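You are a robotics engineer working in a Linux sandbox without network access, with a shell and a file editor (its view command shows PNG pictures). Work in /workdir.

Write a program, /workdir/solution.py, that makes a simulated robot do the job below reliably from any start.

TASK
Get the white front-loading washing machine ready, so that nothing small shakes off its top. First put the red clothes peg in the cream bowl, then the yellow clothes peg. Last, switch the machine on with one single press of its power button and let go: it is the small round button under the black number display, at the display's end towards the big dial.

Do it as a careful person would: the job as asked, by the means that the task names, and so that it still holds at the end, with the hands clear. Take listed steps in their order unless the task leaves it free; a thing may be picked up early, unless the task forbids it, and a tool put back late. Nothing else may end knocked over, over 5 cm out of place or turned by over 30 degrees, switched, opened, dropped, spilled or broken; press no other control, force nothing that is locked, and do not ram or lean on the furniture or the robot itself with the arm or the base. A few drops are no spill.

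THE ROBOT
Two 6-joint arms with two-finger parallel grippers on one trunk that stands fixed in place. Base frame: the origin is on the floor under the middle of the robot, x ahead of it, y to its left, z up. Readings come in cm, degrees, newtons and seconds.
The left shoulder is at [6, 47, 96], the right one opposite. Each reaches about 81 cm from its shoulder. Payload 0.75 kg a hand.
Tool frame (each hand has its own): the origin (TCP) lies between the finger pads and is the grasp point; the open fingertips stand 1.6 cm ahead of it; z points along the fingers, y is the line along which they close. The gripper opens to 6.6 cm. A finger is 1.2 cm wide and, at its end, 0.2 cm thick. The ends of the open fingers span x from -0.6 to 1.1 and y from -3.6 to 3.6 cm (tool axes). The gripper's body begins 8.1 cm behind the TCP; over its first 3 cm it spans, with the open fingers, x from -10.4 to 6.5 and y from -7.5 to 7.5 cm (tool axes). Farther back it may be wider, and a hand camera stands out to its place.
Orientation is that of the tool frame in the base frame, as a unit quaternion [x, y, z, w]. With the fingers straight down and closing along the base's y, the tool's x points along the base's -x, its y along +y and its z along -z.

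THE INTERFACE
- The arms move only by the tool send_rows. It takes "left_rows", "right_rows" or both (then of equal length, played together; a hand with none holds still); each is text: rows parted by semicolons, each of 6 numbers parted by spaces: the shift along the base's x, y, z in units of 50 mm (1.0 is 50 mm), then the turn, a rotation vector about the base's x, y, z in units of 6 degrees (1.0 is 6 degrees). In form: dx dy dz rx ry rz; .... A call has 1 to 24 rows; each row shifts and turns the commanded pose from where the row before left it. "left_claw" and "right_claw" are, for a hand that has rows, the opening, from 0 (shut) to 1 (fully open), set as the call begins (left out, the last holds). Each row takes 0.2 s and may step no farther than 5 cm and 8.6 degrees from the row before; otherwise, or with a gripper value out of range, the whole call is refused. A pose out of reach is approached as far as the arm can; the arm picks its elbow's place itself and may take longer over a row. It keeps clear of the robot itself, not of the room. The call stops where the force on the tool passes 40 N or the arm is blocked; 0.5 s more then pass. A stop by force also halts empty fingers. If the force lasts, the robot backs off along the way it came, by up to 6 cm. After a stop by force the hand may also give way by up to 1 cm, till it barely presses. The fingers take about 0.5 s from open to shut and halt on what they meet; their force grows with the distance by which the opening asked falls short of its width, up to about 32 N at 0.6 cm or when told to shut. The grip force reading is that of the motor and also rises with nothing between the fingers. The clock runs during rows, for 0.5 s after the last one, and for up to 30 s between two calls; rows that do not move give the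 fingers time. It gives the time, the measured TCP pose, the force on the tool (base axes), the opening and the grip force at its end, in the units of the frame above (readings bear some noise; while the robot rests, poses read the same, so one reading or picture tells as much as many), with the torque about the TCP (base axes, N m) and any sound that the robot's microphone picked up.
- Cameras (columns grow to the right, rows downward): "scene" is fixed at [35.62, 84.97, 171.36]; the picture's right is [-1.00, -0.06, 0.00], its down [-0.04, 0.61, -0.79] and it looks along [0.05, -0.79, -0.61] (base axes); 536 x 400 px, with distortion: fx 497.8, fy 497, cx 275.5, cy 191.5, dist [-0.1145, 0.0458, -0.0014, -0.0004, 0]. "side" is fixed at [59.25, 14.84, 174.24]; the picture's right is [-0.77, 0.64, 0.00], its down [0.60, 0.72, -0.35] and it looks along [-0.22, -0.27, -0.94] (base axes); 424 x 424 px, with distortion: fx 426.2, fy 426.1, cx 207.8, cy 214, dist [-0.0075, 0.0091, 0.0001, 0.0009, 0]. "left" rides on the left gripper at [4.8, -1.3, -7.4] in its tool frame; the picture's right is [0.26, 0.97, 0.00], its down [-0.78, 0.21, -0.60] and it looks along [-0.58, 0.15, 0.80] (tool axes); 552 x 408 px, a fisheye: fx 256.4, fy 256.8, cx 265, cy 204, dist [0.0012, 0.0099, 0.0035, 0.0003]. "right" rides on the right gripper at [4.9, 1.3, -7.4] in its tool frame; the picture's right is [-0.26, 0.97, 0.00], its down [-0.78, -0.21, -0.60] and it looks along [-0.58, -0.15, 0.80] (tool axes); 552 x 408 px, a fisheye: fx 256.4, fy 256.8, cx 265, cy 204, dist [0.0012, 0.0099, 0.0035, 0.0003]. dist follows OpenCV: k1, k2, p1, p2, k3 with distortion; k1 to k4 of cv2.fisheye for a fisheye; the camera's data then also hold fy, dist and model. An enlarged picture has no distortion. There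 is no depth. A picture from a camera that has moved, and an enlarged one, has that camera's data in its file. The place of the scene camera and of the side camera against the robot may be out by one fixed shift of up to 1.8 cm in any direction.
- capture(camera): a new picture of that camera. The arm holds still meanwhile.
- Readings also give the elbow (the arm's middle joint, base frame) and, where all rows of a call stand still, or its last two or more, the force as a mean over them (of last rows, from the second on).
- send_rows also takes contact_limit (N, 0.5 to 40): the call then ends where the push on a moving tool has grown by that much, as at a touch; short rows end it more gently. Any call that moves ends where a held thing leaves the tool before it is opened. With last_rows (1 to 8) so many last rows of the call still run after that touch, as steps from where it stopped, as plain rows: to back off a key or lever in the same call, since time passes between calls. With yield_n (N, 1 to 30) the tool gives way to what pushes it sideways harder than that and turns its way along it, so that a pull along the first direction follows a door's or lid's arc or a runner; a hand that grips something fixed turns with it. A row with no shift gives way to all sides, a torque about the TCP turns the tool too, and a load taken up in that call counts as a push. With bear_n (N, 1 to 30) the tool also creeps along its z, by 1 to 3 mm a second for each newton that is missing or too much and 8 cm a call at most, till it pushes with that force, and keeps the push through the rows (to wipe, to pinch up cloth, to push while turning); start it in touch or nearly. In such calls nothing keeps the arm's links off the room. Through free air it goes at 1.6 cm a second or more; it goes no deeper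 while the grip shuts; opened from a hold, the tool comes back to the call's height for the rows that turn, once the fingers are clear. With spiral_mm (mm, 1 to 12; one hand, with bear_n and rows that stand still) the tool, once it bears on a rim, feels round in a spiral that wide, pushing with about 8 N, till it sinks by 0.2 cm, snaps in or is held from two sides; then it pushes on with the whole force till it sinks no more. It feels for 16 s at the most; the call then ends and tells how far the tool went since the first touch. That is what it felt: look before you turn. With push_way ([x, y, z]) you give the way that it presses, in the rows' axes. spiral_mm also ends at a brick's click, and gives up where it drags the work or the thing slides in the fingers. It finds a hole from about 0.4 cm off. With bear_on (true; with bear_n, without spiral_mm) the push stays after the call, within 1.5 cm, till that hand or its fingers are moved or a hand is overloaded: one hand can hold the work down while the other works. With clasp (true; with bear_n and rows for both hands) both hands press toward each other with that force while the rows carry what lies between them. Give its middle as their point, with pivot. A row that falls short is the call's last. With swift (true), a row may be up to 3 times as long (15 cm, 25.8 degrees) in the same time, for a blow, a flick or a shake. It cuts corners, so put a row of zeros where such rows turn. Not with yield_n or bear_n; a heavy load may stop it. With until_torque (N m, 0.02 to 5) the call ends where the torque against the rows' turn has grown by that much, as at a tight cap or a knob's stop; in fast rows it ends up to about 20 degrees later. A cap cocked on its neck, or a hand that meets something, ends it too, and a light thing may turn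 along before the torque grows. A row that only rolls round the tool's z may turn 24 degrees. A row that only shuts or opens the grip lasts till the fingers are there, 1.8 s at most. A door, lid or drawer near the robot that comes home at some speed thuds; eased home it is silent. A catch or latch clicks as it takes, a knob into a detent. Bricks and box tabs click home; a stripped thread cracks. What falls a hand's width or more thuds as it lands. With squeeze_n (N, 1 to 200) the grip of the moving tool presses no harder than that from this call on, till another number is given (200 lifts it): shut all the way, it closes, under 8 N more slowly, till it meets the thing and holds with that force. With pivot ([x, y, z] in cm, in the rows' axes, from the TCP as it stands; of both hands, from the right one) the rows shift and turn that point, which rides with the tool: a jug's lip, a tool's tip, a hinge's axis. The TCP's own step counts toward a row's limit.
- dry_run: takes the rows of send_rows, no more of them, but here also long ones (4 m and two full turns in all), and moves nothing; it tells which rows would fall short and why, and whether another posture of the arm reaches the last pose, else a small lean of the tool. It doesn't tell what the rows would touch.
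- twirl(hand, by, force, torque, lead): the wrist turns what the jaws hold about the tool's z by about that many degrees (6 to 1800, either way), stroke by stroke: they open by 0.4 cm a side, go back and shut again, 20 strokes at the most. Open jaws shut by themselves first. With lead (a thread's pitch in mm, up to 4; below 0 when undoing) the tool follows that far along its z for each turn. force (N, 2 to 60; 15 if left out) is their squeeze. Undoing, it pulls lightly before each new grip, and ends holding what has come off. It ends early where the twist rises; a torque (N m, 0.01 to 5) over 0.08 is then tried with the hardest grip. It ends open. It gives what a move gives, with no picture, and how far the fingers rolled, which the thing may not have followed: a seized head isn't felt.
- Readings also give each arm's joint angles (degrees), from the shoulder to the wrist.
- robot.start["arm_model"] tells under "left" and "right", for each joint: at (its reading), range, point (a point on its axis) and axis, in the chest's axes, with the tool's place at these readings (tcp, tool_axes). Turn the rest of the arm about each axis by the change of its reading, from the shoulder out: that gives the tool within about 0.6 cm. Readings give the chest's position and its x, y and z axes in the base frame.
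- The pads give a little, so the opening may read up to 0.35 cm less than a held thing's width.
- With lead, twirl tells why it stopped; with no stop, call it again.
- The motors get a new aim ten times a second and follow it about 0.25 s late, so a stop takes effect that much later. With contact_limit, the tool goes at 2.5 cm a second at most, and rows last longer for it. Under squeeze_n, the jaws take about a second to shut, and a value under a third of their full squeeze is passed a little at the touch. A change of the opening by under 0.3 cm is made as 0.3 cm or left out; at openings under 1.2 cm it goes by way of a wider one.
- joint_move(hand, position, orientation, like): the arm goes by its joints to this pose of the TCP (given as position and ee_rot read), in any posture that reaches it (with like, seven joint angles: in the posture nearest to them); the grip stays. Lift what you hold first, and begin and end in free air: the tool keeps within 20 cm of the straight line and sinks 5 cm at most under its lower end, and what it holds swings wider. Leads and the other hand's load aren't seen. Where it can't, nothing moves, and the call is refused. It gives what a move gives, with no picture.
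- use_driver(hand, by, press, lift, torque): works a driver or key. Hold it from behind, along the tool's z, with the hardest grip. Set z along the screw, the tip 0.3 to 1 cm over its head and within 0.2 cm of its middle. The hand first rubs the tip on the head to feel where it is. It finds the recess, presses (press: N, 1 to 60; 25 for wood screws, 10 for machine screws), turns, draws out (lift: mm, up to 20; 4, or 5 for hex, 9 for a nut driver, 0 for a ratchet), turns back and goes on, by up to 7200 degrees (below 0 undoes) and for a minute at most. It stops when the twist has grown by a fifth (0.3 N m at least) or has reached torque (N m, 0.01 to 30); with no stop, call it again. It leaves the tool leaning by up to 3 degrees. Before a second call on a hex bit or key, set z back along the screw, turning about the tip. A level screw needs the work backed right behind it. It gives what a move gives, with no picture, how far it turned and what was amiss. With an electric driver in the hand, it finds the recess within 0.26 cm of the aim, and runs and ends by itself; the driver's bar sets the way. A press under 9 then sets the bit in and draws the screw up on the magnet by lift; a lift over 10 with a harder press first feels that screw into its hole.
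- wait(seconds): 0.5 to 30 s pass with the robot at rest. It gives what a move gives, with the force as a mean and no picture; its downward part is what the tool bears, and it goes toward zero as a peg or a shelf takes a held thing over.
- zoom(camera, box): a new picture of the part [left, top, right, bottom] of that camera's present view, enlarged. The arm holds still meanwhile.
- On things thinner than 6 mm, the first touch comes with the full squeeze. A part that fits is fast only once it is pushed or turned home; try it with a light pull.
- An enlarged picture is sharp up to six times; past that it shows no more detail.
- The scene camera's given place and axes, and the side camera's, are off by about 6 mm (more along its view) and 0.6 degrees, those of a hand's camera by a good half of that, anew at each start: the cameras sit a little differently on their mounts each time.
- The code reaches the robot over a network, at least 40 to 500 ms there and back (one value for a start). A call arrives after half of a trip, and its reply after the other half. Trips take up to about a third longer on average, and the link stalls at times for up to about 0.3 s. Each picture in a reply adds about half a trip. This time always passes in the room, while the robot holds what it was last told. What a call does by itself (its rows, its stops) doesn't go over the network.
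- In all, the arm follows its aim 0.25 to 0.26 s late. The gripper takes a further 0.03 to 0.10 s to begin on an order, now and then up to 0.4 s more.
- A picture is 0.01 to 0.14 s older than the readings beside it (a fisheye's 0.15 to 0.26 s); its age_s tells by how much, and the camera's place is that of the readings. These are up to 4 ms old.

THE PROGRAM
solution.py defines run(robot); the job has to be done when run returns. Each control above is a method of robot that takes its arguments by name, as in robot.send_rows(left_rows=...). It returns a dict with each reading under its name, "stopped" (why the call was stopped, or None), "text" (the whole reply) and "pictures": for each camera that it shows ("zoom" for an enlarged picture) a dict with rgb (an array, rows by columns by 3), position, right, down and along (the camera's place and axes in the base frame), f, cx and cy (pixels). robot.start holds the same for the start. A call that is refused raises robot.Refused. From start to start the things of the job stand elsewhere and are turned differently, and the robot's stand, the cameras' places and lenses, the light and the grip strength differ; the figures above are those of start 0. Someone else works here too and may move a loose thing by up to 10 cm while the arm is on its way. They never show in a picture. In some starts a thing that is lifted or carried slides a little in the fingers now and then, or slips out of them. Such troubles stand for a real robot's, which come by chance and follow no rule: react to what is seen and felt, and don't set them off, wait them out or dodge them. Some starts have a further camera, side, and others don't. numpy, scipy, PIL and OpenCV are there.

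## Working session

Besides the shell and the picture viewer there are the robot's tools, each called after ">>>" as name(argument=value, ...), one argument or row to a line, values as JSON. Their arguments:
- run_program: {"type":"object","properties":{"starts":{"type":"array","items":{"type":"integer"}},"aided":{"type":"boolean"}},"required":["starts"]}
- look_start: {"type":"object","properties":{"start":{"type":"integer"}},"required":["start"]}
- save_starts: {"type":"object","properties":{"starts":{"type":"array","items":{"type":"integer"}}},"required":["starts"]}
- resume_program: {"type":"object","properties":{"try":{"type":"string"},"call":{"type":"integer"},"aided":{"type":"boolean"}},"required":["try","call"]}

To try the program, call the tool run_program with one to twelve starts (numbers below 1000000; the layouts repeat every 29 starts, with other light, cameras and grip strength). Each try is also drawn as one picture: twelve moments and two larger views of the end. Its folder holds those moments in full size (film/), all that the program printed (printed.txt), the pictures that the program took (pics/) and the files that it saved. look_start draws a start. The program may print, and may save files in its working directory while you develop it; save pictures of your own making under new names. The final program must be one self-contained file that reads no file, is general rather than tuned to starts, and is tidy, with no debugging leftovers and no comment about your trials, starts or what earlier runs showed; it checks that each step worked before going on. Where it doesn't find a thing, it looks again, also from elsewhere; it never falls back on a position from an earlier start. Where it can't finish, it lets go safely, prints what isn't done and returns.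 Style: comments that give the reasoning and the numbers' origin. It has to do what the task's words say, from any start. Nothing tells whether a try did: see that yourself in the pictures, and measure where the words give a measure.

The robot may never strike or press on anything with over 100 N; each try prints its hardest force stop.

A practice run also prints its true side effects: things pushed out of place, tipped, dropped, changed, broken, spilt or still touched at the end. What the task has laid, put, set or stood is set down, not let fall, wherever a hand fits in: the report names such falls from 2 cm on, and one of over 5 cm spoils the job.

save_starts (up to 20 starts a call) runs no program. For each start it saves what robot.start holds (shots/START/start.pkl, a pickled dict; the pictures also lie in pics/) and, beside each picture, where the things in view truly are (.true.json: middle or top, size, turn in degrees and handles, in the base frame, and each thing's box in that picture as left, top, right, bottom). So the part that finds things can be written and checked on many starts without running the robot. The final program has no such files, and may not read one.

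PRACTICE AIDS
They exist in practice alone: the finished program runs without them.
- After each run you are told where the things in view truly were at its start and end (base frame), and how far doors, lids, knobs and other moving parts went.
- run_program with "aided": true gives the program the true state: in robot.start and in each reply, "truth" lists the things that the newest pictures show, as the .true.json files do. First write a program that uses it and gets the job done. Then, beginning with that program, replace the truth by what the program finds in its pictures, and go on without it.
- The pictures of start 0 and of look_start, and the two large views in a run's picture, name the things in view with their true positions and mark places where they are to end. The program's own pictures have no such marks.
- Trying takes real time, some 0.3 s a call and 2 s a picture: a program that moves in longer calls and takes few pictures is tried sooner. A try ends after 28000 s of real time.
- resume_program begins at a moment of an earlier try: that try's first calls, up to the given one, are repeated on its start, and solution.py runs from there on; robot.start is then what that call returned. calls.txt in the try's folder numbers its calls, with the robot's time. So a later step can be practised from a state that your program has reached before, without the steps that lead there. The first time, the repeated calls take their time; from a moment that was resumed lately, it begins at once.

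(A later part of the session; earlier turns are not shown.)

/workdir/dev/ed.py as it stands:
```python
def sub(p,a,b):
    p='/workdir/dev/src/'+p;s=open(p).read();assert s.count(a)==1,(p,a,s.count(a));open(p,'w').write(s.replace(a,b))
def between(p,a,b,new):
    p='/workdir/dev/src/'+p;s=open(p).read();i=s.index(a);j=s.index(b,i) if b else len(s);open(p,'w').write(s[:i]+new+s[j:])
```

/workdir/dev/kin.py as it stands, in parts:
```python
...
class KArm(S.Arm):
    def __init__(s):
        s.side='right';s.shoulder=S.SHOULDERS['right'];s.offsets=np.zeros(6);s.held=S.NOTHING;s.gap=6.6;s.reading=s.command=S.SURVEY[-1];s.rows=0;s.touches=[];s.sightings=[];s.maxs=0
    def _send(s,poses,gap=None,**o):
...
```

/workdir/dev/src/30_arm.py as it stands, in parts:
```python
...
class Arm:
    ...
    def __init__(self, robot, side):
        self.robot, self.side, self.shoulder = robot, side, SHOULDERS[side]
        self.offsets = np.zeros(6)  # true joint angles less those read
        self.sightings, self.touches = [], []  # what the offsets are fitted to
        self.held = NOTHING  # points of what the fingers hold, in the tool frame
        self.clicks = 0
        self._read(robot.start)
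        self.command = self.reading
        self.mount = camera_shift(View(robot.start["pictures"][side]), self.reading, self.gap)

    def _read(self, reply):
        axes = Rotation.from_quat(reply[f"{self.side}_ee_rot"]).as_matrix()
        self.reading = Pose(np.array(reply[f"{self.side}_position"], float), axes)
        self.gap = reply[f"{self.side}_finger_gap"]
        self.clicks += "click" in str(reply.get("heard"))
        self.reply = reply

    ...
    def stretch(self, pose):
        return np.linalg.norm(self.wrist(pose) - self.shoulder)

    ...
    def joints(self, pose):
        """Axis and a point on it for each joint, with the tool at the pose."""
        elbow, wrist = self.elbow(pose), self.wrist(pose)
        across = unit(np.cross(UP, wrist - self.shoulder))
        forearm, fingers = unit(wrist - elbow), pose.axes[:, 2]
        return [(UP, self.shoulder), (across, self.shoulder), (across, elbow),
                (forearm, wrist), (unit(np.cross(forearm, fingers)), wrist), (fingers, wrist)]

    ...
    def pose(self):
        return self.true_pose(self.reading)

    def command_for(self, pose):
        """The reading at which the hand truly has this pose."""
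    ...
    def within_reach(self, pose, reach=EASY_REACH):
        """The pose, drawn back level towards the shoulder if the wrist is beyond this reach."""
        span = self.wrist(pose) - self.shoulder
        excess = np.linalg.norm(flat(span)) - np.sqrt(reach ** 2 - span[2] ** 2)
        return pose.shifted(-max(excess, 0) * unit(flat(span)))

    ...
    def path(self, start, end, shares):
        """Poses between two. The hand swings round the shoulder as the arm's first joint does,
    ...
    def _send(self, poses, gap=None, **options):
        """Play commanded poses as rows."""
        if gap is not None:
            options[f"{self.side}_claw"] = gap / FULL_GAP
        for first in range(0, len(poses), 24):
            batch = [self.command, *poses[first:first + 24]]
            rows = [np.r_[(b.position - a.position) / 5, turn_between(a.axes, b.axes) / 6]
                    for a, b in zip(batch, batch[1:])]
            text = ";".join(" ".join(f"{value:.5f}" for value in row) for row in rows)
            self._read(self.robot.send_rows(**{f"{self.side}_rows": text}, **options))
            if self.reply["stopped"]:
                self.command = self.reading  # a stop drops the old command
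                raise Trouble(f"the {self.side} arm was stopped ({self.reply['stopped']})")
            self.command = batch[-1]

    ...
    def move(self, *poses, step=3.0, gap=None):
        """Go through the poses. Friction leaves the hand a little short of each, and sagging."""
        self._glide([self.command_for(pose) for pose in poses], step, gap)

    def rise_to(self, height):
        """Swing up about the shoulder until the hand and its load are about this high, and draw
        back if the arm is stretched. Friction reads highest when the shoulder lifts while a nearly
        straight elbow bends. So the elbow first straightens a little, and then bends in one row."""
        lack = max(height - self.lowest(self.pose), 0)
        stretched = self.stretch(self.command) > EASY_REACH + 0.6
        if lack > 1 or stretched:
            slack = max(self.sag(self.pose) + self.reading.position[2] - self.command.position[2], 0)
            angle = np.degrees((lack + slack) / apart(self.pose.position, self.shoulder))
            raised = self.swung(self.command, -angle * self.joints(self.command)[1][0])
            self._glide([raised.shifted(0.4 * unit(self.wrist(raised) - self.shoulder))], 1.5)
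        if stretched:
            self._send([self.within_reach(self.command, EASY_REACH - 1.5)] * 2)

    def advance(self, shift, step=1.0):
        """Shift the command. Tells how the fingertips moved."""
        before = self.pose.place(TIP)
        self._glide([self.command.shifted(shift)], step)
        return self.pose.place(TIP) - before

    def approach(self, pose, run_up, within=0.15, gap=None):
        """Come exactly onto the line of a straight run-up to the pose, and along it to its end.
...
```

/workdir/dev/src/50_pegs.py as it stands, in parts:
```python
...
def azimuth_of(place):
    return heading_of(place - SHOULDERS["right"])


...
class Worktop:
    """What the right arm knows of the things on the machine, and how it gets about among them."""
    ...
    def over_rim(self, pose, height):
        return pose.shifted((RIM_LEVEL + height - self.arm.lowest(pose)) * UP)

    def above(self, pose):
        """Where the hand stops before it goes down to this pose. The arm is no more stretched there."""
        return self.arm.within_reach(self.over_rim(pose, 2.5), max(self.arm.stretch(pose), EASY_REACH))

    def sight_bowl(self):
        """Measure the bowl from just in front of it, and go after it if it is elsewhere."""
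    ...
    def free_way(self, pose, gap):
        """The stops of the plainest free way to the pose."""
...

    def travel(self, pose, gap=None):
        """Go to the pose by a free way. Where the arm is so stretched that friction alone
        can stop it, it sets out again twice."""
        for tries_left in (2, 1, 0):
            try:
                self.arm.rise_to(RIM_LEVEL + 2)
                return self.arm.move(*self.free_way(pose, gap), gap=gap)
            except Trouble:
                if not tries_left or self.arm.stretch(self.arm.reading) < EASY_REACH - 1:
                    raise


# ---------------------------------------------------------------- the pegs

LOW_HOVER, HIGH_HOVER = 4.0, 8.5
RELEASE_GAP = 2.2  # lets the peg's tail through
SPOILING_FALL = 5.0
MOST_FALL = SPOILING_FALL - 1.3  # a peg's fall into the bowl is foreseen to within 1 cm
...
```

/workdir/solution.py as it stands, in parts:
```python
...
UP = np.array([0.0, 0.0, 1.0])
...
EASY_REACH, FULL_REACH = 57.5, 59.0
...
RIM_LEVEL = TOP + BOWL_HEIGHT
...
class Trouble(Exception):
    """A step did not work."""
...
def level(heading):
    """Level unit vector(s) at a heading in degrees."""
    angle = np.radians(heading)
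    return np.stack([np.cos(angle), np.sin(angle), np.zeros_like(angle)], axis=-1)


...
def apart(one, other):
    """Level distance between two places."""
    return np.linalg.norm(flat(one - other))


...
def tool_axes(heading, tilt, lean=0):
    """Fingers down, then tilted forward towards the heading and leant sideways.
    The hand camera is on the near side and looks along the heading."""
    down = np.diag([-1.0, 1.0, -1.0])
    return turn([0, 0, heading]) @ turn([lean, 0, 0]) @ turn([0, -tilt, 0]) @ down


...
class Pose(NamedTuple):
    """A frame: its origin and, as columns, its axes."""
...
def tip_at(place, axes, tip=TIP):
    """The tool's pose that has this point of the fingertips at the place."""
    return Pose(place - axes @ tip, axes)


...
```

>>> resume_program(
  try="029_start22",
  call=133,
  aided=true,
)

```text
start 22: the program ran to its end; ended at 227 s after 3 calls; force stops 0; side effects: clothes peg was let fall 3 cm into its place; picture: runs/032_start22/film.png
truly, at the start (base frame, cm): clothes peg middle [53.0, -17.4, 85.5], turned 41.0 degrees; crumb bowl middle [69.7, -9.1, 88.2], turned -70.0 degrees; clothes peg middle [58.6, 2.4, 85.5], turned -26.0 degrees; washing machine power button middle [39.2, -1.0, 76.0], slid to -0.0 (shut 0.0, open 0.2); clothes peg jaw middle [52.6, -16.7, 85.5], turned to -0.0 degrees (shut 0.0, open 14.0); washing machine start button middle [31.7, -8.4, 76.0], slid to -0.0 (shut 0.0, open 0.2); right laundry drawer middle [50.8, -39.5, 129.6], slid to 0.0 (shut 0.0, open 21.8); clothes peg jaw middle [59.1, 3.1, 85.5], turned to -0.0 degrees (shut 0.0, open 14.0); washing machine program dial middle [49.5, 10.6, 77.6], turned to 0.0 degrees (shut 0.0, open 315.0)
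truly, at the end (base frame, cm): clothes peg middle [74.9, -8.0, 85.9], turned 29.0 degrees; crumb bowl middle [74.3, -7.1, 88.2], turned -59.0 degrees; clothes peg middle [53.3, -17.2, 85.5], turned 34.0 degrees; clothes peg jaw middle [53.0, -16.4, 85.5], turned to -0.0 degrees (shut 0.0, open 14.0); washing machine start button middle [31.7, -8.4, 76.0], slid to -0.0 (shut 0.0, open 0.2); right laundry drawer middle [50.8, -39.5, 129.6], slid to 0.0 (shut 0.0, open 21.8); clothes peg jaw middle [74.6, -7.2, 85.9], turned to -0.0 degrees (shut 0.0, open 14.0); washing machine program dial middle [49.5, 10.6, 77.6], turned to 0.0 degrees (shut 0.0, open 315.0)
truly, parts that move: washing machine power button slides from 0 (shut) to 2 (open) mm: -0 at the start, -0 to -0 on the way, -0 at the end; clothes peg jaw turns from 0 (shut) to 14 (open) degrees: -0 at the start, -0 to -0 on the way, -0 at the end; washing machine start button slides from 0 (shut) to 2 (open) mm: -0 at the start, -0 to -0 on the way, -0 at the end; right laundry drawer slides from 0 (shut) to 218 (open) mm: 0 at the start, 0 to 0 on the way, 0 at the end; clothes peg jaw turns from 0 (shut) to 14 (open) degrees: -0 at the start, -0 to -0 on the way, -0 at the end; washing machine program dial turns from 0 (shut) to 315 (open) degrees: 0 at the start, 0 to 0 on the way, 0 at the end; clothes peg jaw turns from 0 (shut) to 14 (open) degrees: -0 at the start, -0 to -0 on the way, -0 at the end; clothes peg jaw turns from 0 (shut) to 14 (open) degrees: -0 at the start, -0 to -0 on the way, -0 at the end
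start [ 53.9 -16.3  96.9] tilt 59 [32.1, 16.7, 0.0, 105.3, 127.2, 2.1, -128.0] None ['right hand out of reach, approached as far as the arm can'] 221.6
joint [ 53.7 -16.5  97.9] tilt 29 [32.5, 23.6, 0.0, 77.4, 0.3, 49.9, -0.6] None [] 224.9
[ 53.9 -16.3  98.9] ce: 0.1
left_joint angles: [35.8, -28.7, 0.0, 118.9, 2.6, 70.1, -5.0]
left_elbow: [-1.49, 52.4, 125.19]
right_position: [53.71, -16.51, 97.92]
right_ee_rot: [-0.273, 0.928, 0.072, 0.241]
right_force: [-15.9, -11.0, -5.0]
right_torque: [0.26, -0.24, -0.01]
right_finger_gap: 6.59
right_gripper_force: 0.1
right_joint angles: [32.5, 23.6, 0.0, 77.4, 0.3, 49.9, -0.6]
right_elbow: [20.71, -37.6, 121.11]
chest position: [0.01, -0.0, 96.01]
chest axes: [[1.0, 0.0, 0.0], [0.0, 1.0, 0.0], [0.0, 0.0, 1.0]]
move [ 45.3 -26.9  97.6] tilt 33 [19.0, 1.9, 0.0, 110.6, 27.2, 42.4, -49.1] None [] 227.3
[ 45.2 -27.   99. ]
```

```bash
cd /workdir/dev; cat > /tmp/e.py <<'E'
import sys;sys.path.insert(0,'/workdir/dev')
from ed import *
sub('30_arm.py','''        self.clicks = 0
        self._read(robot.start)''','''        self.clicks = 0
        self.astray = False  # whether rows fell short, which leaves the command unsure
        self._read(robot.start)''')
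sub('30_arm.py','''            if self.reply["stopped"]:
                self.command = self.reading  # a stop drops the old command
                raise Trouble(f"the {self.side} arm was stopped ({self.reply['stopped']})")
''','''            short = "out of reach" in self.reply["text"]
            self.astray |= short
            if short or self.reply["stopped"]:
                self.command = self.reading  # either drops the old command
                raise Trouble(f"the {self.side} arm was stopped ({self.reply['stopped'] or 'out of reach'})")
''')
sub('30_arm.py','''    def rise_to(self, height):''','''    def start_afresh(self, pose):
        """Go to the pose by the joints. That sets the command anew, and frees a wrist that has
        got straight or rolled over."""
        self.command, self.astray = self.command_for(self.within_reach(pose)), False
        self._read(self.robot.joint_move(
            hand=self.side, position=self.command.position.tolist(),
            orientation=Rotation.from_matrix(self.command.axes).as_quat().tolist(),
            like=[*self.reply[f"{self.side}_joint angles"][:4], 0, 45, 0]))

    def rise_to(self, height):''')
between('50_pegs.py','    def travel(self, pose, gap=None):','# ---------------------------------------------------------------- the pegs','''    def travel(self, pose, gap=None):
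        """Go to the pose by a free way. Where the arm is so stretched that friction alone
        can stop it, it sets out again twice."""
        arm = self.arm
        for tries_left in (2, 1, 0):
            try:
                if arm.astray:
                    place = arm.pose.position
                    arm.start_afresh(self.over_rim(Pose(place, tool_axes(azimuth_of(place), 35)), 4))
                arm.rise_to(RIM_LEVEL + 2)
                return arm.move(*self.free_way(pose, gap), gap=gap)
            except Trouble:
                if not tries_left or arm.stretch(arm.reading) < EASY_REACH - 1:
                    raise


''')
E
python3 /tmp/e.py; sed -i 's/s.maxs=0$/s.maxs=0;s.astray=False/' kin.py
cat > /tmp/hook_far.py <<'E'

# HOOK: push the bowl far away after the survey
_survey=Worktop.survey
def _survey2(top):
    _survey(top)
    arm=top.arm;h=azimuth_of(top.bowl);w=level(h);R=apart(top.bowl,arm.shoulder)
    goal=78.5+(int(R*100)%3)*0.8
    p=tip_at(top.bowl-9*w+4.0*UP,tool_axes(h,44));q=tip_at(top.bowl+(goal-R-7)*w+4.0*UP,tool_axes(h,60))
    top.travel(top.above(p),0.6);arm.approach(p,-3*UP,0.5)
    with suppress(Trouble):arm.move(q,step=0.5)
    with suppress(Trouble):arm.advance(-3*w,2)
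    top.sight_bowl()
    print('HOOK',R,goal,apart(top.bowl,arm.shoulder))
Worktop.survey=_survey2
E
./build.sh dev; cat /tmp/hook_far.py >> ../solution.py
```

```text
1486 ../solution.py
```

>>> run_program(
  starts=[22,15,3,24],
  aided=true,
)

```text
start 22: the program ran to its end; ended at 237 s after 147 calls; force stops 0; side effects: clothes peg was let fall 4 cm into its place; clothes peg was let fall 3 cm into its place; picture: runs/033_start22/film.png
truly, at the start (base frame, cm): clothes peg middle [53.0, -17.4, 85.5], turned 41.0 degrees; crumb bowl middle [69.7, -9.1, 88.2], turned -70.0 degrees; clothes peg middle [58.6, 2.4, 85.5], turned -26.0 degrees; washing machine power button middle [39.2, -1.0, 76.0], slid to -0.0 (shut 0.0, open 0.2); clothes peg jaw middle [52.6, -16.7, 85.5], turned to -0.0 degrees (shut 0.0, open 14.0); washing machine start button middle [31.7, -8.4, 76.0], slid to -0.0 (shut 0.0, open 0.2); right laundry drawer middle [50.8, -39.5, 129.6], slid to 0.0 (shut 0.0, open 21.8); clothes peg jaw middle [59.1, 3.1, 85.5], turned to -0.0 degrees (shut 0.0, open 14.0); washing machine program dial middle [49.5, 10.6, 77.6], turned to 0.0 degrees (shut 0.0, open 315.0)
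truly, at the end (base frame, cm): clothes peg middle [73.6, -7.8, 85.6], turned 41.0 degrees; crumb bowl middle [73.3, -7.5, 88.2], turned -59.0 degrees; clothes peg middle [73.8, -4.8, 86.9], turned 4.0 degrees; washing machine power button middle [39.2, -1.0, 76.0], slid to -0.0 (shut 0.0, open 0.2); washing machine start button middle [31.7, -8.4, 76.0], slid to -0.0 (shut 0.0, open 0.2); washing machine program dial middle [49.5, 10.6, 77.6], turned to 0.0 degrees (shut 0.0, open 315.0); right laundry drawer middle [50.8, -39.5, 129.6], slid to 0.0 (shut 0.0, open 21.8); clothes peg jaw middle [73.7, -7.6, 86.4], turned to -0.0 degrees (shut 0.0, open 14.0); clothes peg jaw middle [74.0, -5.5, 86.6], turned to -0.0 degrees (shut 0.0, open 14.0)
truly, parts that move: washing machine power button slides from 0 (shut) to 2 (open) mm: -0 at the start, -0 to 2 on the way, -0 at the end; clothes peg jaw turns from 0 (shut) to 14 (open) degrees: -0 at the start, -0 to -0 on the way, -0 at the end; washing machine start button slides from 0 (shut) to 2 (open) mm: -0 at the start, -0 to -0 on the way, -0 at the end; right laundry drawer slides from 0 (shut) to 218 (open) mm: 0 at the start, 0 to 0 on the way, 0 at the end; clothes peg jaw turns from 0 (shut) to 14 (open) degrees: -0 at the start, -0 to -0 on the way, -0 at the end; washing machine program dial turns from 0 (shut) to 315 (open) degrees: 0 at the start, 0 to 0 on the way, 0 at the end; washing machine soap drawer slides from 0 (shut) to 200 (open) mm: 0 at the start, 0 to 0 on the way, 0 at the end; clothes peg jaw turns from 0 (shut) to 14 (open) degrees: -0 at the start, -0 to -0 on the way, -0 at the end
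  CALL 25 None None
bowl [69.39 -9.15] [73.39 -7.15] 0.61
HOOK 73.83007549174033 78.5 77.74269152022546
grasp r [ 52.5 -17. ] 41 [2.4, 0.0, 10.0, 0.0, 3.8] 0.0
   shut 0.86 True [-0.05 -0.22  0.01]
release 4.5 tilt 64 58.8
in r 0.0 
in r 4.8 
grasp y [58.8  3.1] -26 [0.5, 50.0, 50.0, 0.0, 5.3] 0.0
   shut 1.09 True [-0.39  0.38  0.02]
laid [ 52.39 -16.95] 14
grasp y [ 52.4 -17. ] 14 [2.4, 0.0, 15.0, 0.0, 3.8] 0.0
   shut 0.88 True [-0.2   0.17 -0.03]
release 4.8 tilt 64 58.7
in y 4.8 [0.27 0.29 0.49]
  CALL 142 None click
   pressed 1 0.08 [-0.58 -0.1  -0.28]
lit 0.45
Both pegs are in the bowl, and the machine is on.
calls 147 views 43

start 15: the program ran to its end; ended at 490 s after 306 calls; force stops 0; side effects: peg was dropped, not set down; clothes peg was let fall 5 cm into its place; picture: runs/033_start15/film.png
truly, at the start (base frame, cm): clothes peg middle [55.8, -24.4, 85.5], turned -127.0 degrees; crumb bowl middle [74.1, -16.5, 88.2], turned 72.0 degrees; clothes peg middle [60.9, -8.2, 85.5], turned 160.0 degrees; washing machine power button middle [39.2, -1.0, 76.0], slid to -0.0 (shut 0.0, open 0.2); washing machine start button middle [31.7, -8.4, 76.0], slid to -0.0 (shut 0.0, open 0.2); washing machine program dial middle [49.5, 10.6, 77.6], turned to 0.0 degrees (shut 0.0, open 315.0); right laundry drawer middle [50.8, -39.5, 129.6], slid to 0.0 (shut 0.0, open 21.8); clothes peg jaw middle [60.5, -9.0, 85.5], turned to -0.0 degrees (shut 0.0, open 14.0); clothes peg jaw middle [56.3, -25.1, 85.5], turned to -0.0 degrees (shut 0.0, open 14.0)
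truly, at the end (base frame, cm): clothes peg middle [81.4, -15.6, 85.9], turned 72.0 degrees; crumb bowl middle [81.3, -15.5, 88.2], turned 72.0 degrees; clothes peg middle [60.9, -8.2, 85.5], turned 160.0 degrees; washing machine power button middle [39.2, -1.0, 76.0], slid to -0.0 (shut 0.0, open 0.2); washing machine start button middle [31.7, -8.4, 76.0], slid to -0.0 (shut 0.0, open 0.2); clothes peg jaw middle [60.5, -9.0, 85.5], turned to -0.0 degrees (shut 0.0, open 14.0); right laundry drawer middle [50.8, -39.5, 129.6], slid to 0.0 (shut 0.0, open 21.8); washing machine program dial middle [49.5, 10.6, 77.6], turned to 0.0 degrees (shut 0.0, open 315.0)
truly, parts that move: washing machine power button slides from 0 (shut) to 2 (open) mm: -0 at the start, -0 to -0 on the way, -0 at the end; washing machine start button slides from 0 (shut) to 2 (open) mm: -0 at the start, -0 to -0 on the way, -0 at the end; washing machine program dial turns from 0 (shut) to 315 (open) degrees: 0 at the start, 0 to 0 on the way, 0 at the end; right laundry drawer slides from 0 (shut) to 218 (open) mm: 0 at the start, 0 to 0 on the way, 0 at the end; clothes peg jaw turns from 0 (shut) to 14 (open) degrees: -0 at the start, -0 to -0 on the way, -0 at the end; clothes peg jaw turns from 0 (shut) to 14 (open) degrees: -0 at the start, -0 to -0 on the way, -0 at the end; washing machine soap drawer slides from 0 (shut) to 200 (open) mm: 0 at the start, 0 to 0 on the way, 0 at the end; washing machine drum turns from 0 (shut) to 120 (open) degrees: 0 at the start, 0 to 0 on the way, 0 at the end
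  CALL 27 None None
bowl [ 73.24 -15.15] [ 80.94 -13.85] 0.7
HOOK 74.40163606089324 78.5 81.31100476976695
grasp r [ 55.3 -23.8] -127 [0.5, 180.0, 45.0, 0.0, 3.8] 0.0
   shut 1.15 True [ 0.28 -0.16  0.09]
bowl [ 80.49 -14.4 ] [ 80.59 -14.05] 0.23
laid [ 55.15 -23.75] 113
grasp r [ 55.1 -23.8] 113 [0.5, 0.0, 0.0, 0.0, 3.8] 0.0
   shut 1.11 True [ 0.11  0.02 -0.  ]
release 6.8 tilt 74 58.9
in r 0.0 
in r 0.0 
Trying again, since the red peg does not show in the bowl.
in r 0.0 
in r 0.0 
Trying again, since the red peg was not found.
in r 0.0 
in r 0.0 
Trying again, since the red peg was not found.
in r 0.0 
in r 0.0 
Trying again, since the red peg was not found.
in r 0.0 
in r 0.0 
Trying again, since the red peg was not found.
in r 0.0 
in r 0.0 
Trying again, since the red peg was not found.
in r 0.0 
in r 0.0 
Trying again, since the red peg was not found.
in r 0.0 
in r 0.0 
Stopped, since the red peg was not found. Not done: the red peg is not in the bowl; the yellow peg is not in the bowl; the machine is not on.
calls 306 views 156

start 3: the program ran to its end; ended at 525 s after 316 calls; force stops 0; side effects: crumb bowl was pushed out of place; picture: runs/033_start3/film.png
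truly, at the start (base frame, cm): clothes peg middle [51.6, -24.2, 85.5], turned 2.0 degrees; crumb bowl middle [75.2, -21.9, 88.2], turned -13.0 degrees; clothes peg middle [57.8, -8.6, 85.5], turned 152.0 degrees; washing machine power button middle [39.2, -1.0, 76.0], slid to -0.0 (shut 0.0, open 0.2); clothes peg jaw middle [51.7, -23.4, 85.5], turned to -0.0 degrees (shut 0.0, open 14.0); washing machine start button middle [31.7, -8.4, 76.0], slid to -0.0 (shut 0.0, open 0.2); right laundry drawer middle [50.8, -39.5, 129.6], slid to 0.0 (shut 0.0, open 21.8); clothes peg jaw middle [57.3, -9.3, 85.5], turned to -0.0 degrees (shut 0.0, open 14.0); washing machine program dial middle [49.5, 10.6, 77.6], turned to 0.0 degrees (shut 0.0, open 315.0)
truly, at the end (base frame, cm): clothes peg middle [79.9, -21.4, 86.2], turned -15.0 degrees; crumb bowl middle [80.3, -19.9, 88.2], turned -13.0 degrees; clothes peg middle [57.8, -8.6, 85.5], turned 152.0 degrees; washing machine power button middle [39.2, -1.0, 76.0], slid to -0.0 (shut 0.0, open 0.2); clothes peg jaw middle [57.3, -9.3, 85.5], turned to -0.0 degrees (shut 0.0, open 14.0); washing machine start button middle [31.7, -8.4, 76.0], slid to -0.0 (shut 0.0, open 0.2); right laundry drawer middle [50.8, -39.5, 129.6], slid to 0.0 (shut 0.0, open 21.8); washing machine program dial middle [49.5, 10.6, 77.6], turned to 0.0 degrees (shut 0.0, open 315.0); clothes peg jaw middle [80.3, -20.6, 86.1], turned to -0.0 degrees (shut 0.0, open 14.0)
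truly, parts that move: washing machine power button slides from 0 (shut) to 2 (open) mm: -0 at the start, -0 to -0 on the way, -0 at the end; clothes peg jaw turns from 0 (shut) to 14 (open) degrees: -0 at the start, -0 to -0 on the way, -0 at the end; washing machine start button slides from 0 (shut) to 2 (open) mm: -0 at the start, -0 to -0 on the way, -0 at the end; right laundry drawer slides from 0 (shut) to 218 (open) mm: 0 at the start, 0 to 0 on the way, 0 at the end; clothes peg jaw turns from 0 (shut) to 14 (open) degrees: -0 at the start, -0 to -0 on the way, -0 at the end; washing machine program dial turns from 0 (shut) to 315 (open) degrees: 0 at the start, 0 to 0 on the way, 0 at the end; washing machine soap drawer slides from 0 (shut) to 200 (open) mm: 0 at the start, 0 to 0 on the way, 0 at the end; washing machine drum turns from 0 (shut) to 120 (open) degrees: 0 at the start, 0 to 0 on the way, 0 at the end
bowl [ 75.64 -21.1 ] [ 81.09 -19.1 ] 0.65
HOOK 74.3000783332888 80.1 79.96482196178937
grasp r [ 52.  -23.2] 3 [0.5, 0.0, 30.0, 0.0, 3.8] 0.0
   shut 1.05 True [ 0.16 -0.48  0.05]
bowl [ 80.94 -19.1 ] [ 80.94 -19.1 ] 0.3
laid [ 51.88 -23.39] 23
grasp r [ 51.9 -23.4] 23 [2.4, 0.0, 0.0, 0.0, 3.8] 0.0
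   shut 0.81 True [ 0.32 -0.68  0.04]
release 5.1 tilt 74 58.9
in r 1.2 
in r 1.8 
Trying again, since the red peg does not show in the bowl.
in r 1.2 
in r 1.8 
Trying again, since the red peg was not found.
in r 1.3 
in r 1.7 
Trying again, since the red peg was not found.
in r 1.2 
in r 1.6 
Trying again, since the red peg was not found.
in r 1.4 
in r 1.7 
Trying again, since the red peg was not found.
in r 1.5 
in r 1.9 
Trying again, since the red peg was not found.
in r 1.2 
in r 1.8 
Trying again, since the red peg was not found.
in r 1.7 
in r 1.5 
Stopped, since the red peg was not found. Not done: the red peg is not in the bowl; the yellow peg is not in the bowl; the machine is not on.
calls 316 views 164

start 24: the program ran to its end; ended at 428 s after 262 calls; force stops 0; side effects: none; picture: runs/033_start24/film.png
truly, at the start (base frame, cm): clothes peg middle [52.9, -27.0, 85.5], turned 13.0 degrees; crumb bowl middle [76.0, -20.0, 88.2], turned -155.0 degrees; clothes peg middle [60.7, -10.9, 85.5], turned -1.0 degrees; right laundry drawer middle [54.4, -43.1, 129.6], slid to 0.0 (shut 0.0, open 21.8); washing machine start button middle [35.3, -11.9, 76.0], slid to -0.0 (shut 0.0, open 0.2); clothes peg jaw middle [52.9, -26.1, 85.5], turned to -0.0 degrees (shut 0.0, open 14.0); washing machine program dial middle [53.1, 7.0, 77.6], turned to 0.0 degrees (shut 0.0, open 315.0); clothes peg jaw middle [60.9, -10.1, 85.5], turned to -0.0 degrees (shut 0.0, open 14.0)
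truly, at the end (base frame, cm): clothes peg middle [53.1, -26.8, 85.5], turned 21.0 degrees; crumb bowl middle [81.2, -14.7, 88.2], turned -155.0 degrees; clothes peg middle [60.7, -10.9, 85.5], turned -1.0 degrees; clothes peg jaw middle [52.9, -26.0, 85.5], turned to -0.0 degrees (shut 0.0, open 14.0); washing machine start button middle [35.3, -11.9, 76.0], slid to -0.0 (shut 0.0, open 0.2); clothes peg jaw middle [60.9, -10.1, 85.5], turned to -0.0 degrees (shut 0.0, open 14.0); right laundry drawer middle [54.4, -43.1, 129.6], slid to 0.0 (shut 0.0, open 21.8); washing machine program dial middle [53.1, 7.0, 77.6], turned to 0.0 degrees (shut 0.0, open 315.0)
truly, parts that move: right laundry drawer slides from 0 (shut) to 218 (open) mm: 0 at the start, 0 to 0 on the way, 0 at the end; washing machine start button slides from 0 (shut) to 2 (open) mm: -0 at the start, -0 to -0 on the way, -0 at the end; clothes peg jaw turns from 0 (shut) to 14 (open) degrees: -0 at the start, -0 to -0 on the way, -0 at the end; washing machine program dial turns from 0 (shut) to 315 (open) degrees: 0 at the start, 0 to 0 on the way, 0 at the end; clothes peg jaw turns from 0 (shut) to 14 (open) degrees: -0 at the start, -0 to -0 on the way, -0 at the end; clothes peg jaw turns from 0 (shut) to 14 (open) degrees: -0 at the start, -0 to -0 on the way, -0 at the end; washing machine power button slides from 0 (shut) to 2 (open) mm: -0 at the start, -0 to -0 on the way, -0 at the end; washing machine soap drawer slides from 0 (shut) to 200 (open) mm: 0 at the start, 0 to 0 on the way, 0 at the end
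bowl [ 76.44 -21.55] [ 81.49 -16.2 ] 0.65
HOOK 81.68053254647167 80.1 81.62381329658164
grasp r [ 53.  -27.5] 12 [0.5, 0.0, 30.0, 0.0, 3.8] 0.0
   shut 1.1 True [ 0.08 -0.44  0.07]
bowl [ 81.59 -16.2 ] [ 87.49 -10.9 ] 0.23
bowl [ 79.94 -14.85] [ 87.94 -10.9 ] 0.2
bowl [ 79.84 -14.9 ] [87.89 -9.75] 0.15
bowl [ 79.99 -14.9 ] [ 81.74 -15.7 ] 0.15
bowl [ 79.94 -14.85] [ 81.59 -16.45] 0.14
Trying again, since the bowl was not found.
bowl [ 79.84 -14.85] [ 81.69 -15.75] 0.15
bowl [ 79.94 -14.85] [ 87.69 -10.8 ] 0.22
bowl [ 79.94 -14.85] [ 81.44 -16.45] 0.14
bowl [ 79.99 -14.85] [ 81.69 -16.05] 0.15
bowl [ 79.94 -14.85] [ 81.69 -16.05] 0.14
Trying again, since the bowl was not found.
bowl [ 79.94 -14.85] [ 81.39 -16.45] 0.14
bowl [ 79.84 -14.85] [ 81.84 -16.05] 0.15
bowl [ 79.94 -14.85] [ 81.79 -15.8 ] 0.15
bowl [ 79.94 -14.85] [ 81.79 -15.7 ] 0.13
bowl [ 79.99 -14.85] [ 81.69 -15.8 ] 0.14
Trying again, since the bowl was not found.
bowl [ 79.94 -14.85] [ 81.39 -16.35] 0.14
bowl [ 79.94 -15.  ] [ 81.79 -15.85] 0.13
bowl [ 79.94 -14.85] [ 81.64 -15.8 ] 0.14
bowl [ 79.94 -14.85] [ 81.94 -15.7 ] 0.13
bowl [ 79.94 -14.85] [ 87.99 -10.5 ] 0.21
Trying again, since the bowl was not found.
bowl [ 79.94 -15.  ] [ 81.79 -15.95] 0.15
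bowl [ 79.94 -14.85] [ 81.69 -16.05] 0.15
bowl [ 79.94 -14.85] [ 87.84 -10.5 ] 0.19
bowl [ 79.99 -14.85] [ 81.74 -16.05] 0.15
bowl [ 79.94 -14.85] [ 81.94 -15.65] 0.14
Trying again, since the bowl was not found.
bowl [ 79.94 -14.85] [ 88.24 -10.1 ] 0.18
bowl [ 79.94 -14.85] [ 81.84 -16.05] 0.15
bowl [ 79.99 -14.9 ] [ 73.74 -14.75] 0.15
bowl [ 79.94 -14.85] [ 81.54 -16.6 ] 0.15
bowl [ 79.94 -14.85] [ 81.79 -15.65] 0.13
Trying again, since the bowl was not found.
bowl [ 79.94 -14.85] [ 81.59 -16.  ] 0.13
bowl [ 79.94 -14.85] [ 87.84 -10.6 ] 0.23
bowl [ 79.94 -14.85] [ 81.79 -15.95] 0.14
bowl [ 79.84 -14.85] [ 81.69 -16.05] 0.14
bowl [ 79.94 -14.85] [ 87.94 -10.5 ] 0.21
Trying again, since the bowl was not found.
bowl [ 79.94 -14.85] [88.24 -9.95] 0.15
bowl [ 79.84 -14.85] [ 87.89 -10.45] 0.2
bowl [ 79.94 -14.85] [88.09 -9.95] 0.2
bowl [ 79.99 -14.85] [ 81.69 -15.8 ] 0.15
bowl [ 79.94 -14.85] [ 81.79 -15.8 ] 0.15
laid [ 52.98 -27.49] 22
Stopped, since the bowl was not found. Not done: the red peg is not in the bowl; the yellow peg is not in the bowl; the machine is not on.
calls 262 views 100
```

```bash
cd /workdir; ls; ls dev dev/src; cat dev/build.sh; wc -l dev/src/*; cat dev/src/10_head* dev/src/20_view*
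```

```text
dev
pics
runs
shots
solution.py
start0
summ.py
dev:
base.py
bowl0.py
build.sh
calib.py
dv.py
ed.py
err0.py
falls.py
fing.py
gaps.py
geo.py
grip.py
harness.py
kin.py
kin2.py
kin3.py
kin4.py
layouts.py
lib.py
mj.py
mont.py
mv.py
panel0.py
pegshape.py
plot.py
reach.py
src
t_b2.py
t_b3.py
t_b4.py
t_bowl.py
t_con.py
t_f.py
t_sight.py
t_size.py
t_up.py
tips0.py

dev/src:
10_head.py
20_view.py
30_arm.py
40_sight.py
50_pegs.py
60_button.py
90_run.py
#!/bin/sh
cd /workdir/dev
if [ "$1" = dev ]; then cat src/*.py harness.py > ../solution.py; else cat src/*.py | grep -v '#DBG' > ../solution.py; fi
python3 -c "import ast;ast.parse(open('/workdir/solution.py').read())" && wc -l ../solution.py
   77 dev/src/10_head.py
  196 dev/src/20_view.py
  287 dev/src/30_arm.py
  144 dev/src/40_sight.py
  594 dev/src/50_pegs.py
   94 dev/src/60_button.py
   61 dev/src/90_run.py
 1453 total
"""Put the red, then the yellow clothes peg into the bowl, and switch the washing machine on.

The right arm handles the pegs and the left one presses the button. The readings of these
light arms are centimetres off, so each arm calibrates itself on what its hand camera sees,
and every last move is aimed from a close look. Units are cm, degrees and newtons.
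"""
from contextlib import suppress
from copy import copy
from functools import lru_cache
from itertools import product
from typing import NamedTuple

import cv2
import numpy as np
from scipy import ndimage
from scipy.optimize import least_squares
from scipy.spatial import cKDTree
from scipy.spatial.distance import pdist
from scipy.spatial.transform import Rotation

UP = np.array([0.0, 0.0, 1.0])
NOTHING = np.empty((0, 3))

# The arm, from its model: shoulder to elbow, elbow to wrist, wrist to TCP.
UPPER_ARM, FOREARM, HAND = 30.58, 30.0, 20.0
SHOULDERS = {"left": np.array([6.0, 47.0, 96.0]), "right": np.array([6.0, -47.0, 96.0])}
# How far the wrist is sent from the shoulder. With the elbow nearly straight, the joints'
# friction reads as 35 N at the first of these and as the 40 N that stop a move at the second.
EASY_REACH, FULL_REACH = 57.5, 59.0
# A straight wrist no longer follows the rows. This bend allows for the joints' offsets.
LEAST_BEND = 13.0
JOINT_DOUBT = np.array([1.0, 1.0, 1.0, 3.0, 3.0, 3.0])  # how far off each joint's zero may be

# The gripper in its tool frame, measured in pictures of it.
FULL_GAP = 6.6
EMPTY_GAP = 0.35  # half of a peg's thinnest part
# A finger's outline: x, z, and how far its inner and outer face lie beyond the gap.
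FINGER = [(3.05, -7.0, 0.4, 2.4), (3.05, -4.2, 0.4, 2.4), (0.89, 1.6, 0.0, 0.1),
          (-0.1, 1.6, 0.0, 0.1), (-3.0, -5.0, 0.5, 2.3), (-3.0, -7.0, 0.5, 2.3)]
# The fingertip's edges that the hand camera sees: x, y beyond the gap, z.
TIP_OUTLINE = np.array([(1.35, 1.32, -1.0), (0.89, -0.02, 1.6),
                        (-0.1, -0.03, 1.6), (-0.99, 0.2, -1.0)])
TIP = np.array([0.4, 0.0, 1.6])  # middle of the fingertips
PINCH = np.array([0.6, 0.0, 0.9])  # middle of the part that holds a thing 1 cm high
# The rest of the right hand: outlines in x and z, each with the y from and to which it reaches.
HAND_PARTS = [([(-2.6, -7), (3.2, -7), (3.2, -9.7), (-2.6, -9.7)], (-7.5, 7.5)),  # the fingers' rail
              ([(4.7, -7.7), (5.75, -6.85), (6.6, -7.9), (5, -9)], (-0.3, 2.9)),  # the camera
              ([(-10.4, -9.5), (-2.6, -9.5), (-2.6, -13), (-10.4, -13)], (-2.5, 2.5)),  # a bracket
              ([(-3.5, -9.7), (3.5, -9.7), (3.5, -22), (-3.5, -22)], (-3.5, 3.5))]  # the wrist

# The machine and the things on it.
TOP = 85.0  # height of the machine's top
COLOURS = ("red", "yellow")  # of the pegs, in the order asked for
# A peg lies flat as a wedge: 7.2 long, 1.0 high, 0.7 wide at its mouth (+x), 1.8 at its tail.
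PEG = np.array([(x, side * half, z) for x, half in ((3.6, 0.35), (-3.6, 0.9))
                for side in (-1, 1) for z in (-0.5, 0.5)])
PEG_TAPER = (1.8 - 0.7) / 7.2
PEG_ENDS = np.array([(3.6, 0.0, 0.0), (-3.6, 0.0, 0.0)])
PEG_LEVEL = TOP + 0.5
BOWL_PROFILE = np.array([(4.0, 0.0), (5.5, 1.3), (6.5, 3.5), (7.25, 6.25)])  # outer radius, height
BOWL_INSIDE = np.array([(3.7, 0.45), (5.1, 1.6), (6.1, 3.6), (6.85, 6.25)])
BOWL_RADIUS, BOWL_HEIGHT = BOWL_PROFILE[-1]
RIM_LEVEL = TOP + BOWL_HEIGHT
CARTON_HEIGHT = 25.0
# The wall cupboard over the machine: its underside, and the heading of its front, which
# passes 17 cm or more to the right of the right shoulder.
CUPBOARD_LEVEL, CUPBOARD_HEADING, CUPBOARD_ASIDE = 121.0, 45.0, 17.0
# The panel's frame has its origin at the foot of the power button, x into the machine,
# y towards the dial and z up. The display's corners in it:
DISPLAY = np.array([(0, 2.55, 2.0), (0, 2.55, 5.2), (0, -12.45, 5.2), (0, -12.45, 2.0)])
BUTTON_LEVEL = 76.0


class Trouble(Exception):
    """A step did not work."""


# ---------------------------------------------------------------- geometry

def unit(vector):
    return vector / np.linalg.norm(vector, axis=-1, keepdims=True)


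def turn(rotation_vector):
    """Matrix of a rotation vector given in degrees."""
    return cv2.Rodrigues(np.radians(np.asarray(rotation_vector, float)))[0]


def level(heading):
    """Level unit vector(s) at a heading in degrees."""
    angle = np.radians(heading)
    return np.stack([np.cos(angle), np.sin(angle), np.zeros_like(angle)], axis=-1)


def heading_of(vector):
    return np.degrees(np.arctan2(vector[1], vector[0]))


def flat(vector):
    return vector * [1, 1, 0]


def apart(one, other):
    """Level distance between two places."""
    return np.linalg.norm(flat(one - other))


def wrap(angle, period=360):
    return (angle + period / 2) % period - period / 2


def tool_axes(heading, tilt, lean=0):
    """Fingers down, then tilted forward towards the heading and leant sideways.
    The hand camera is on the near side and looks along the heading."""
    down = np.diag([-1.0, 1.0, -1.0])
    return turn([0, 0, heading]) @ turn([lean, 0, 0]) @ turn([0, -tilt, 0]) @ down


def trace(corners, spacing):
    """Points along a line of corners, about `spacing` apart."""
    corners = np.asarray(corners, float)
    return np.vstack([np.linspace(a, b, 2 + int(np.linalg.norm(b - a) / spacing))
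                      for a, b in zip(corners, corners[1:])])


def grid(spans, step):
    """All shifts within the spans (one for each of x, y, z), `step` apart."""
    ticks = [step * np.arange(-round(span / step), round(span / step) + 1) for span in spans]
    return np.stack(np.meshgrid(*ticks, indexing="ij"), axis=-1).reshape(-1, 3)


def finger_points(gap, side, spacing=0.6):
    """Points on the edges of one finger (side is -1 or 1), in the tool frame."""
    inner = [(x, side * (gap / 2 + y), z) for x, z, y, _ in FINGER]
    outer = [(x, side * (gap / 2 + y), z) for x, z, _, y in FINGER]
    return np.vstack([trace(inner, spacing), trace(outer, spacing)])


def part_points(outline, reach):
    """Points on the edges of one of HAND_PARTS."""
    faces = [trace([(x, y, z) for x, z in outline + outline[:1]], 1.2) for y in reach]
    return np.vstack(faces + [trace([(x, y, z) for y in reach], 1.2) for x, z in outline])


HAND_BODY = np.vstack([part_points(*part) for part in HAND_PARTS])


@lru_cache
def hand_points(gap):
    return np.vstack([HAND_BODY, finger_points(gap, -1), finger_points(gap, 1)])


class Pose(NamedTuple):
    """A frame: its origin and, as columns, its axes."""
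    position: np.ndarray
    axes: np.ndarray

    def place(self, points):
        """From this frame into the base frame."""
        return self.position + points @ self.axes.T

    def local(self, points):
        """From the base frame into this frame."""
        return (points - self.position) @ self.axes

    def carry(self, other):
        return Pose(self.place(other.position), self.axes @ other.axes)

    def shifted(self, shift):
        return Pose(self.position + shift, self.axes)


def tip_at(place, axes, tip=TIP):
    """The tool's pose that has this point of the fingertips at the place."""
    return Pose(place - axes @ tip, axes)


def hand_heading(pose):
    """The heading that the hand faces: square to the line along which its fingers close."""
    return heading_of(pose.axes[:, 1]) - 90


def turn_between(start, end):
    """Rotation vector in degrees that takes the axes `start` to `end`."""
    return Rotation.from_matrix(end @ start.T).as_rotvec(degrees=True)


class View:
    """A picture with its lens and the place of its camera."""

    def __init__(self, picture):
        self.rgb = picture["rgb"]
        axes = np.column_stack([picture["right"], picture["down"], picture["along"]])
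        self.camera = Pose(np.array(picture["position"], float),
                           Rotation.from_matrix(axes).as_matrix())
        self.focal = np.array([picture["f"], picture.get("fy", picture["f"])])
        self.centre = np.array([picture["cx"], picture["cy"]])
        self.fisheye = picture.get("model") == "fisheye"
        self.dist = np.array(picture.get("dist", np.zeros(5)), float)
        self.clear = np.ones(self.rgb.shape[:2], np.uint8)  # 0 where the world is hidden
        if self.fisheye:  # its corners are black
            rows, columns = np.indices(self.clear.shape)
            self.clear[np.hypot(columns - self.centre[0], rows - self.centre[1]) > 262] = 0

    def _stretch(self, radius):
        """The lens's radial distortion; its tangential part stays under a pixel."""
        terms = self.dist if self.fisheye else self.dist[[0, 1, 4]]
        return 1 + sum(k * radius ** (2 * n + 2) for n, k in enumerate(terms))

    def project(self, points):
        local = self.camera.local(points)
        aside = np.linalg.norm(local[..., :2], axis=-1, keepdims=True) + 1e-9
        angle = np.minimum(np.arctan2(aside, local[..., 2:]), 1.45)
        radius = angle if self.fisheye else np.tan(angle)
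        stretch = self._stretch(np.minimum(radius, 1.5))
        return local[..., :2] / aside * radius * stretch * self.focal + self.centre

    def rays(self, pixels):
        """Unit rays through pixels, in the base frame."""
        plane = (np.asarray(pixels, float) - self.centre) / self.focal
        seen = np.linalg.norm(plane, axis=-1, keepdims=True) + 1e-9
        radius = seen
        for _ in range(6):
            radius = seen / self._stretch(radius)
        angle = radius if self.fisheye else np.arctan(radius)
        local = np.concatenate([plane / seen * np.sin(angle), np.cos(angle)], axis=-1)
        return local @ self.camera.axes.T

    def on_level(self, pixels, height):
        """Where the pixels' rays meet a level; far away if they point above it."""
        rays, eye = self.rays(pixels), self.camera.position
        return eye + rays * (height - eye[2]) / np.minimum(rays[..., 2:], -0.02)

    def sample(self, image, pixels):
        """Values of a one-channel image at pixels; NaN outside it or where it is hidden."""
        image = np.where(self.clear > 0, image, np.nan).astype(np.float32)
        return ndimage.map_coordinates(image, [pixels[..., 1], pixels[..., 0]], order=1, cval=np.nan)

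    def grey(self, blur=0.8):
        return cv2.GaussianBlur(self.rgb.astype(np.float32).mean(axis=2), (0, 0), blur)


def image_normals(pixels):
    """Unit normals of an outline given as a row of pixels (next to last axis)."""
    tangent = np.gradient(pixels, axis=-2)
    return unit(tangent[..., ::-1] * [1, -1] + 1e-9)


def step_across(view, image, edges, shifts, width):
    """For each shift of the edges (rows of points), by how much the image is brighter on
    their left, as the picture shows them, than on their right, summed along them."""
    pixels = view.project(edges + shifts[:, None, None])
    left = width * image_normals(pixels)
    return np.nansum(view.sample(image, pixels + left) - view.sample(image, pixels - left), axis=(1, 2))


def sides_of(corners, count=12):
    """Rows of points along the sides from corner to corner, short of the corners."""
    return np.array([np.linspace(a, b, count + 2)[1:-1] for a, b in zip(corners, corners[1:])])


def align_dark(view, edges):
    """The shift, up to 1.2 cm each way, that lays the edges round a black thing on their right."""
    shift = np.zeros(3)
    pixels_per_cm = view.focal[0] / np.linalg.norm(edges.mean(axis=(0, 1)) - view.camera.position)
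    for span, step in ((1.2, 0.24), (0.3, 0.1), (0.12, 0.04)):
        width = max(1.5, 0.9 * step * pixels_per_cm)
        brightness = view.grey(blur=width / 2)
        shifts = shift + grid([span] * 3, step)
        shift = shifts[np.argmax(step_across(view, np.minimum(brightness, 200), edges, shifts, width))]
    return shift
```

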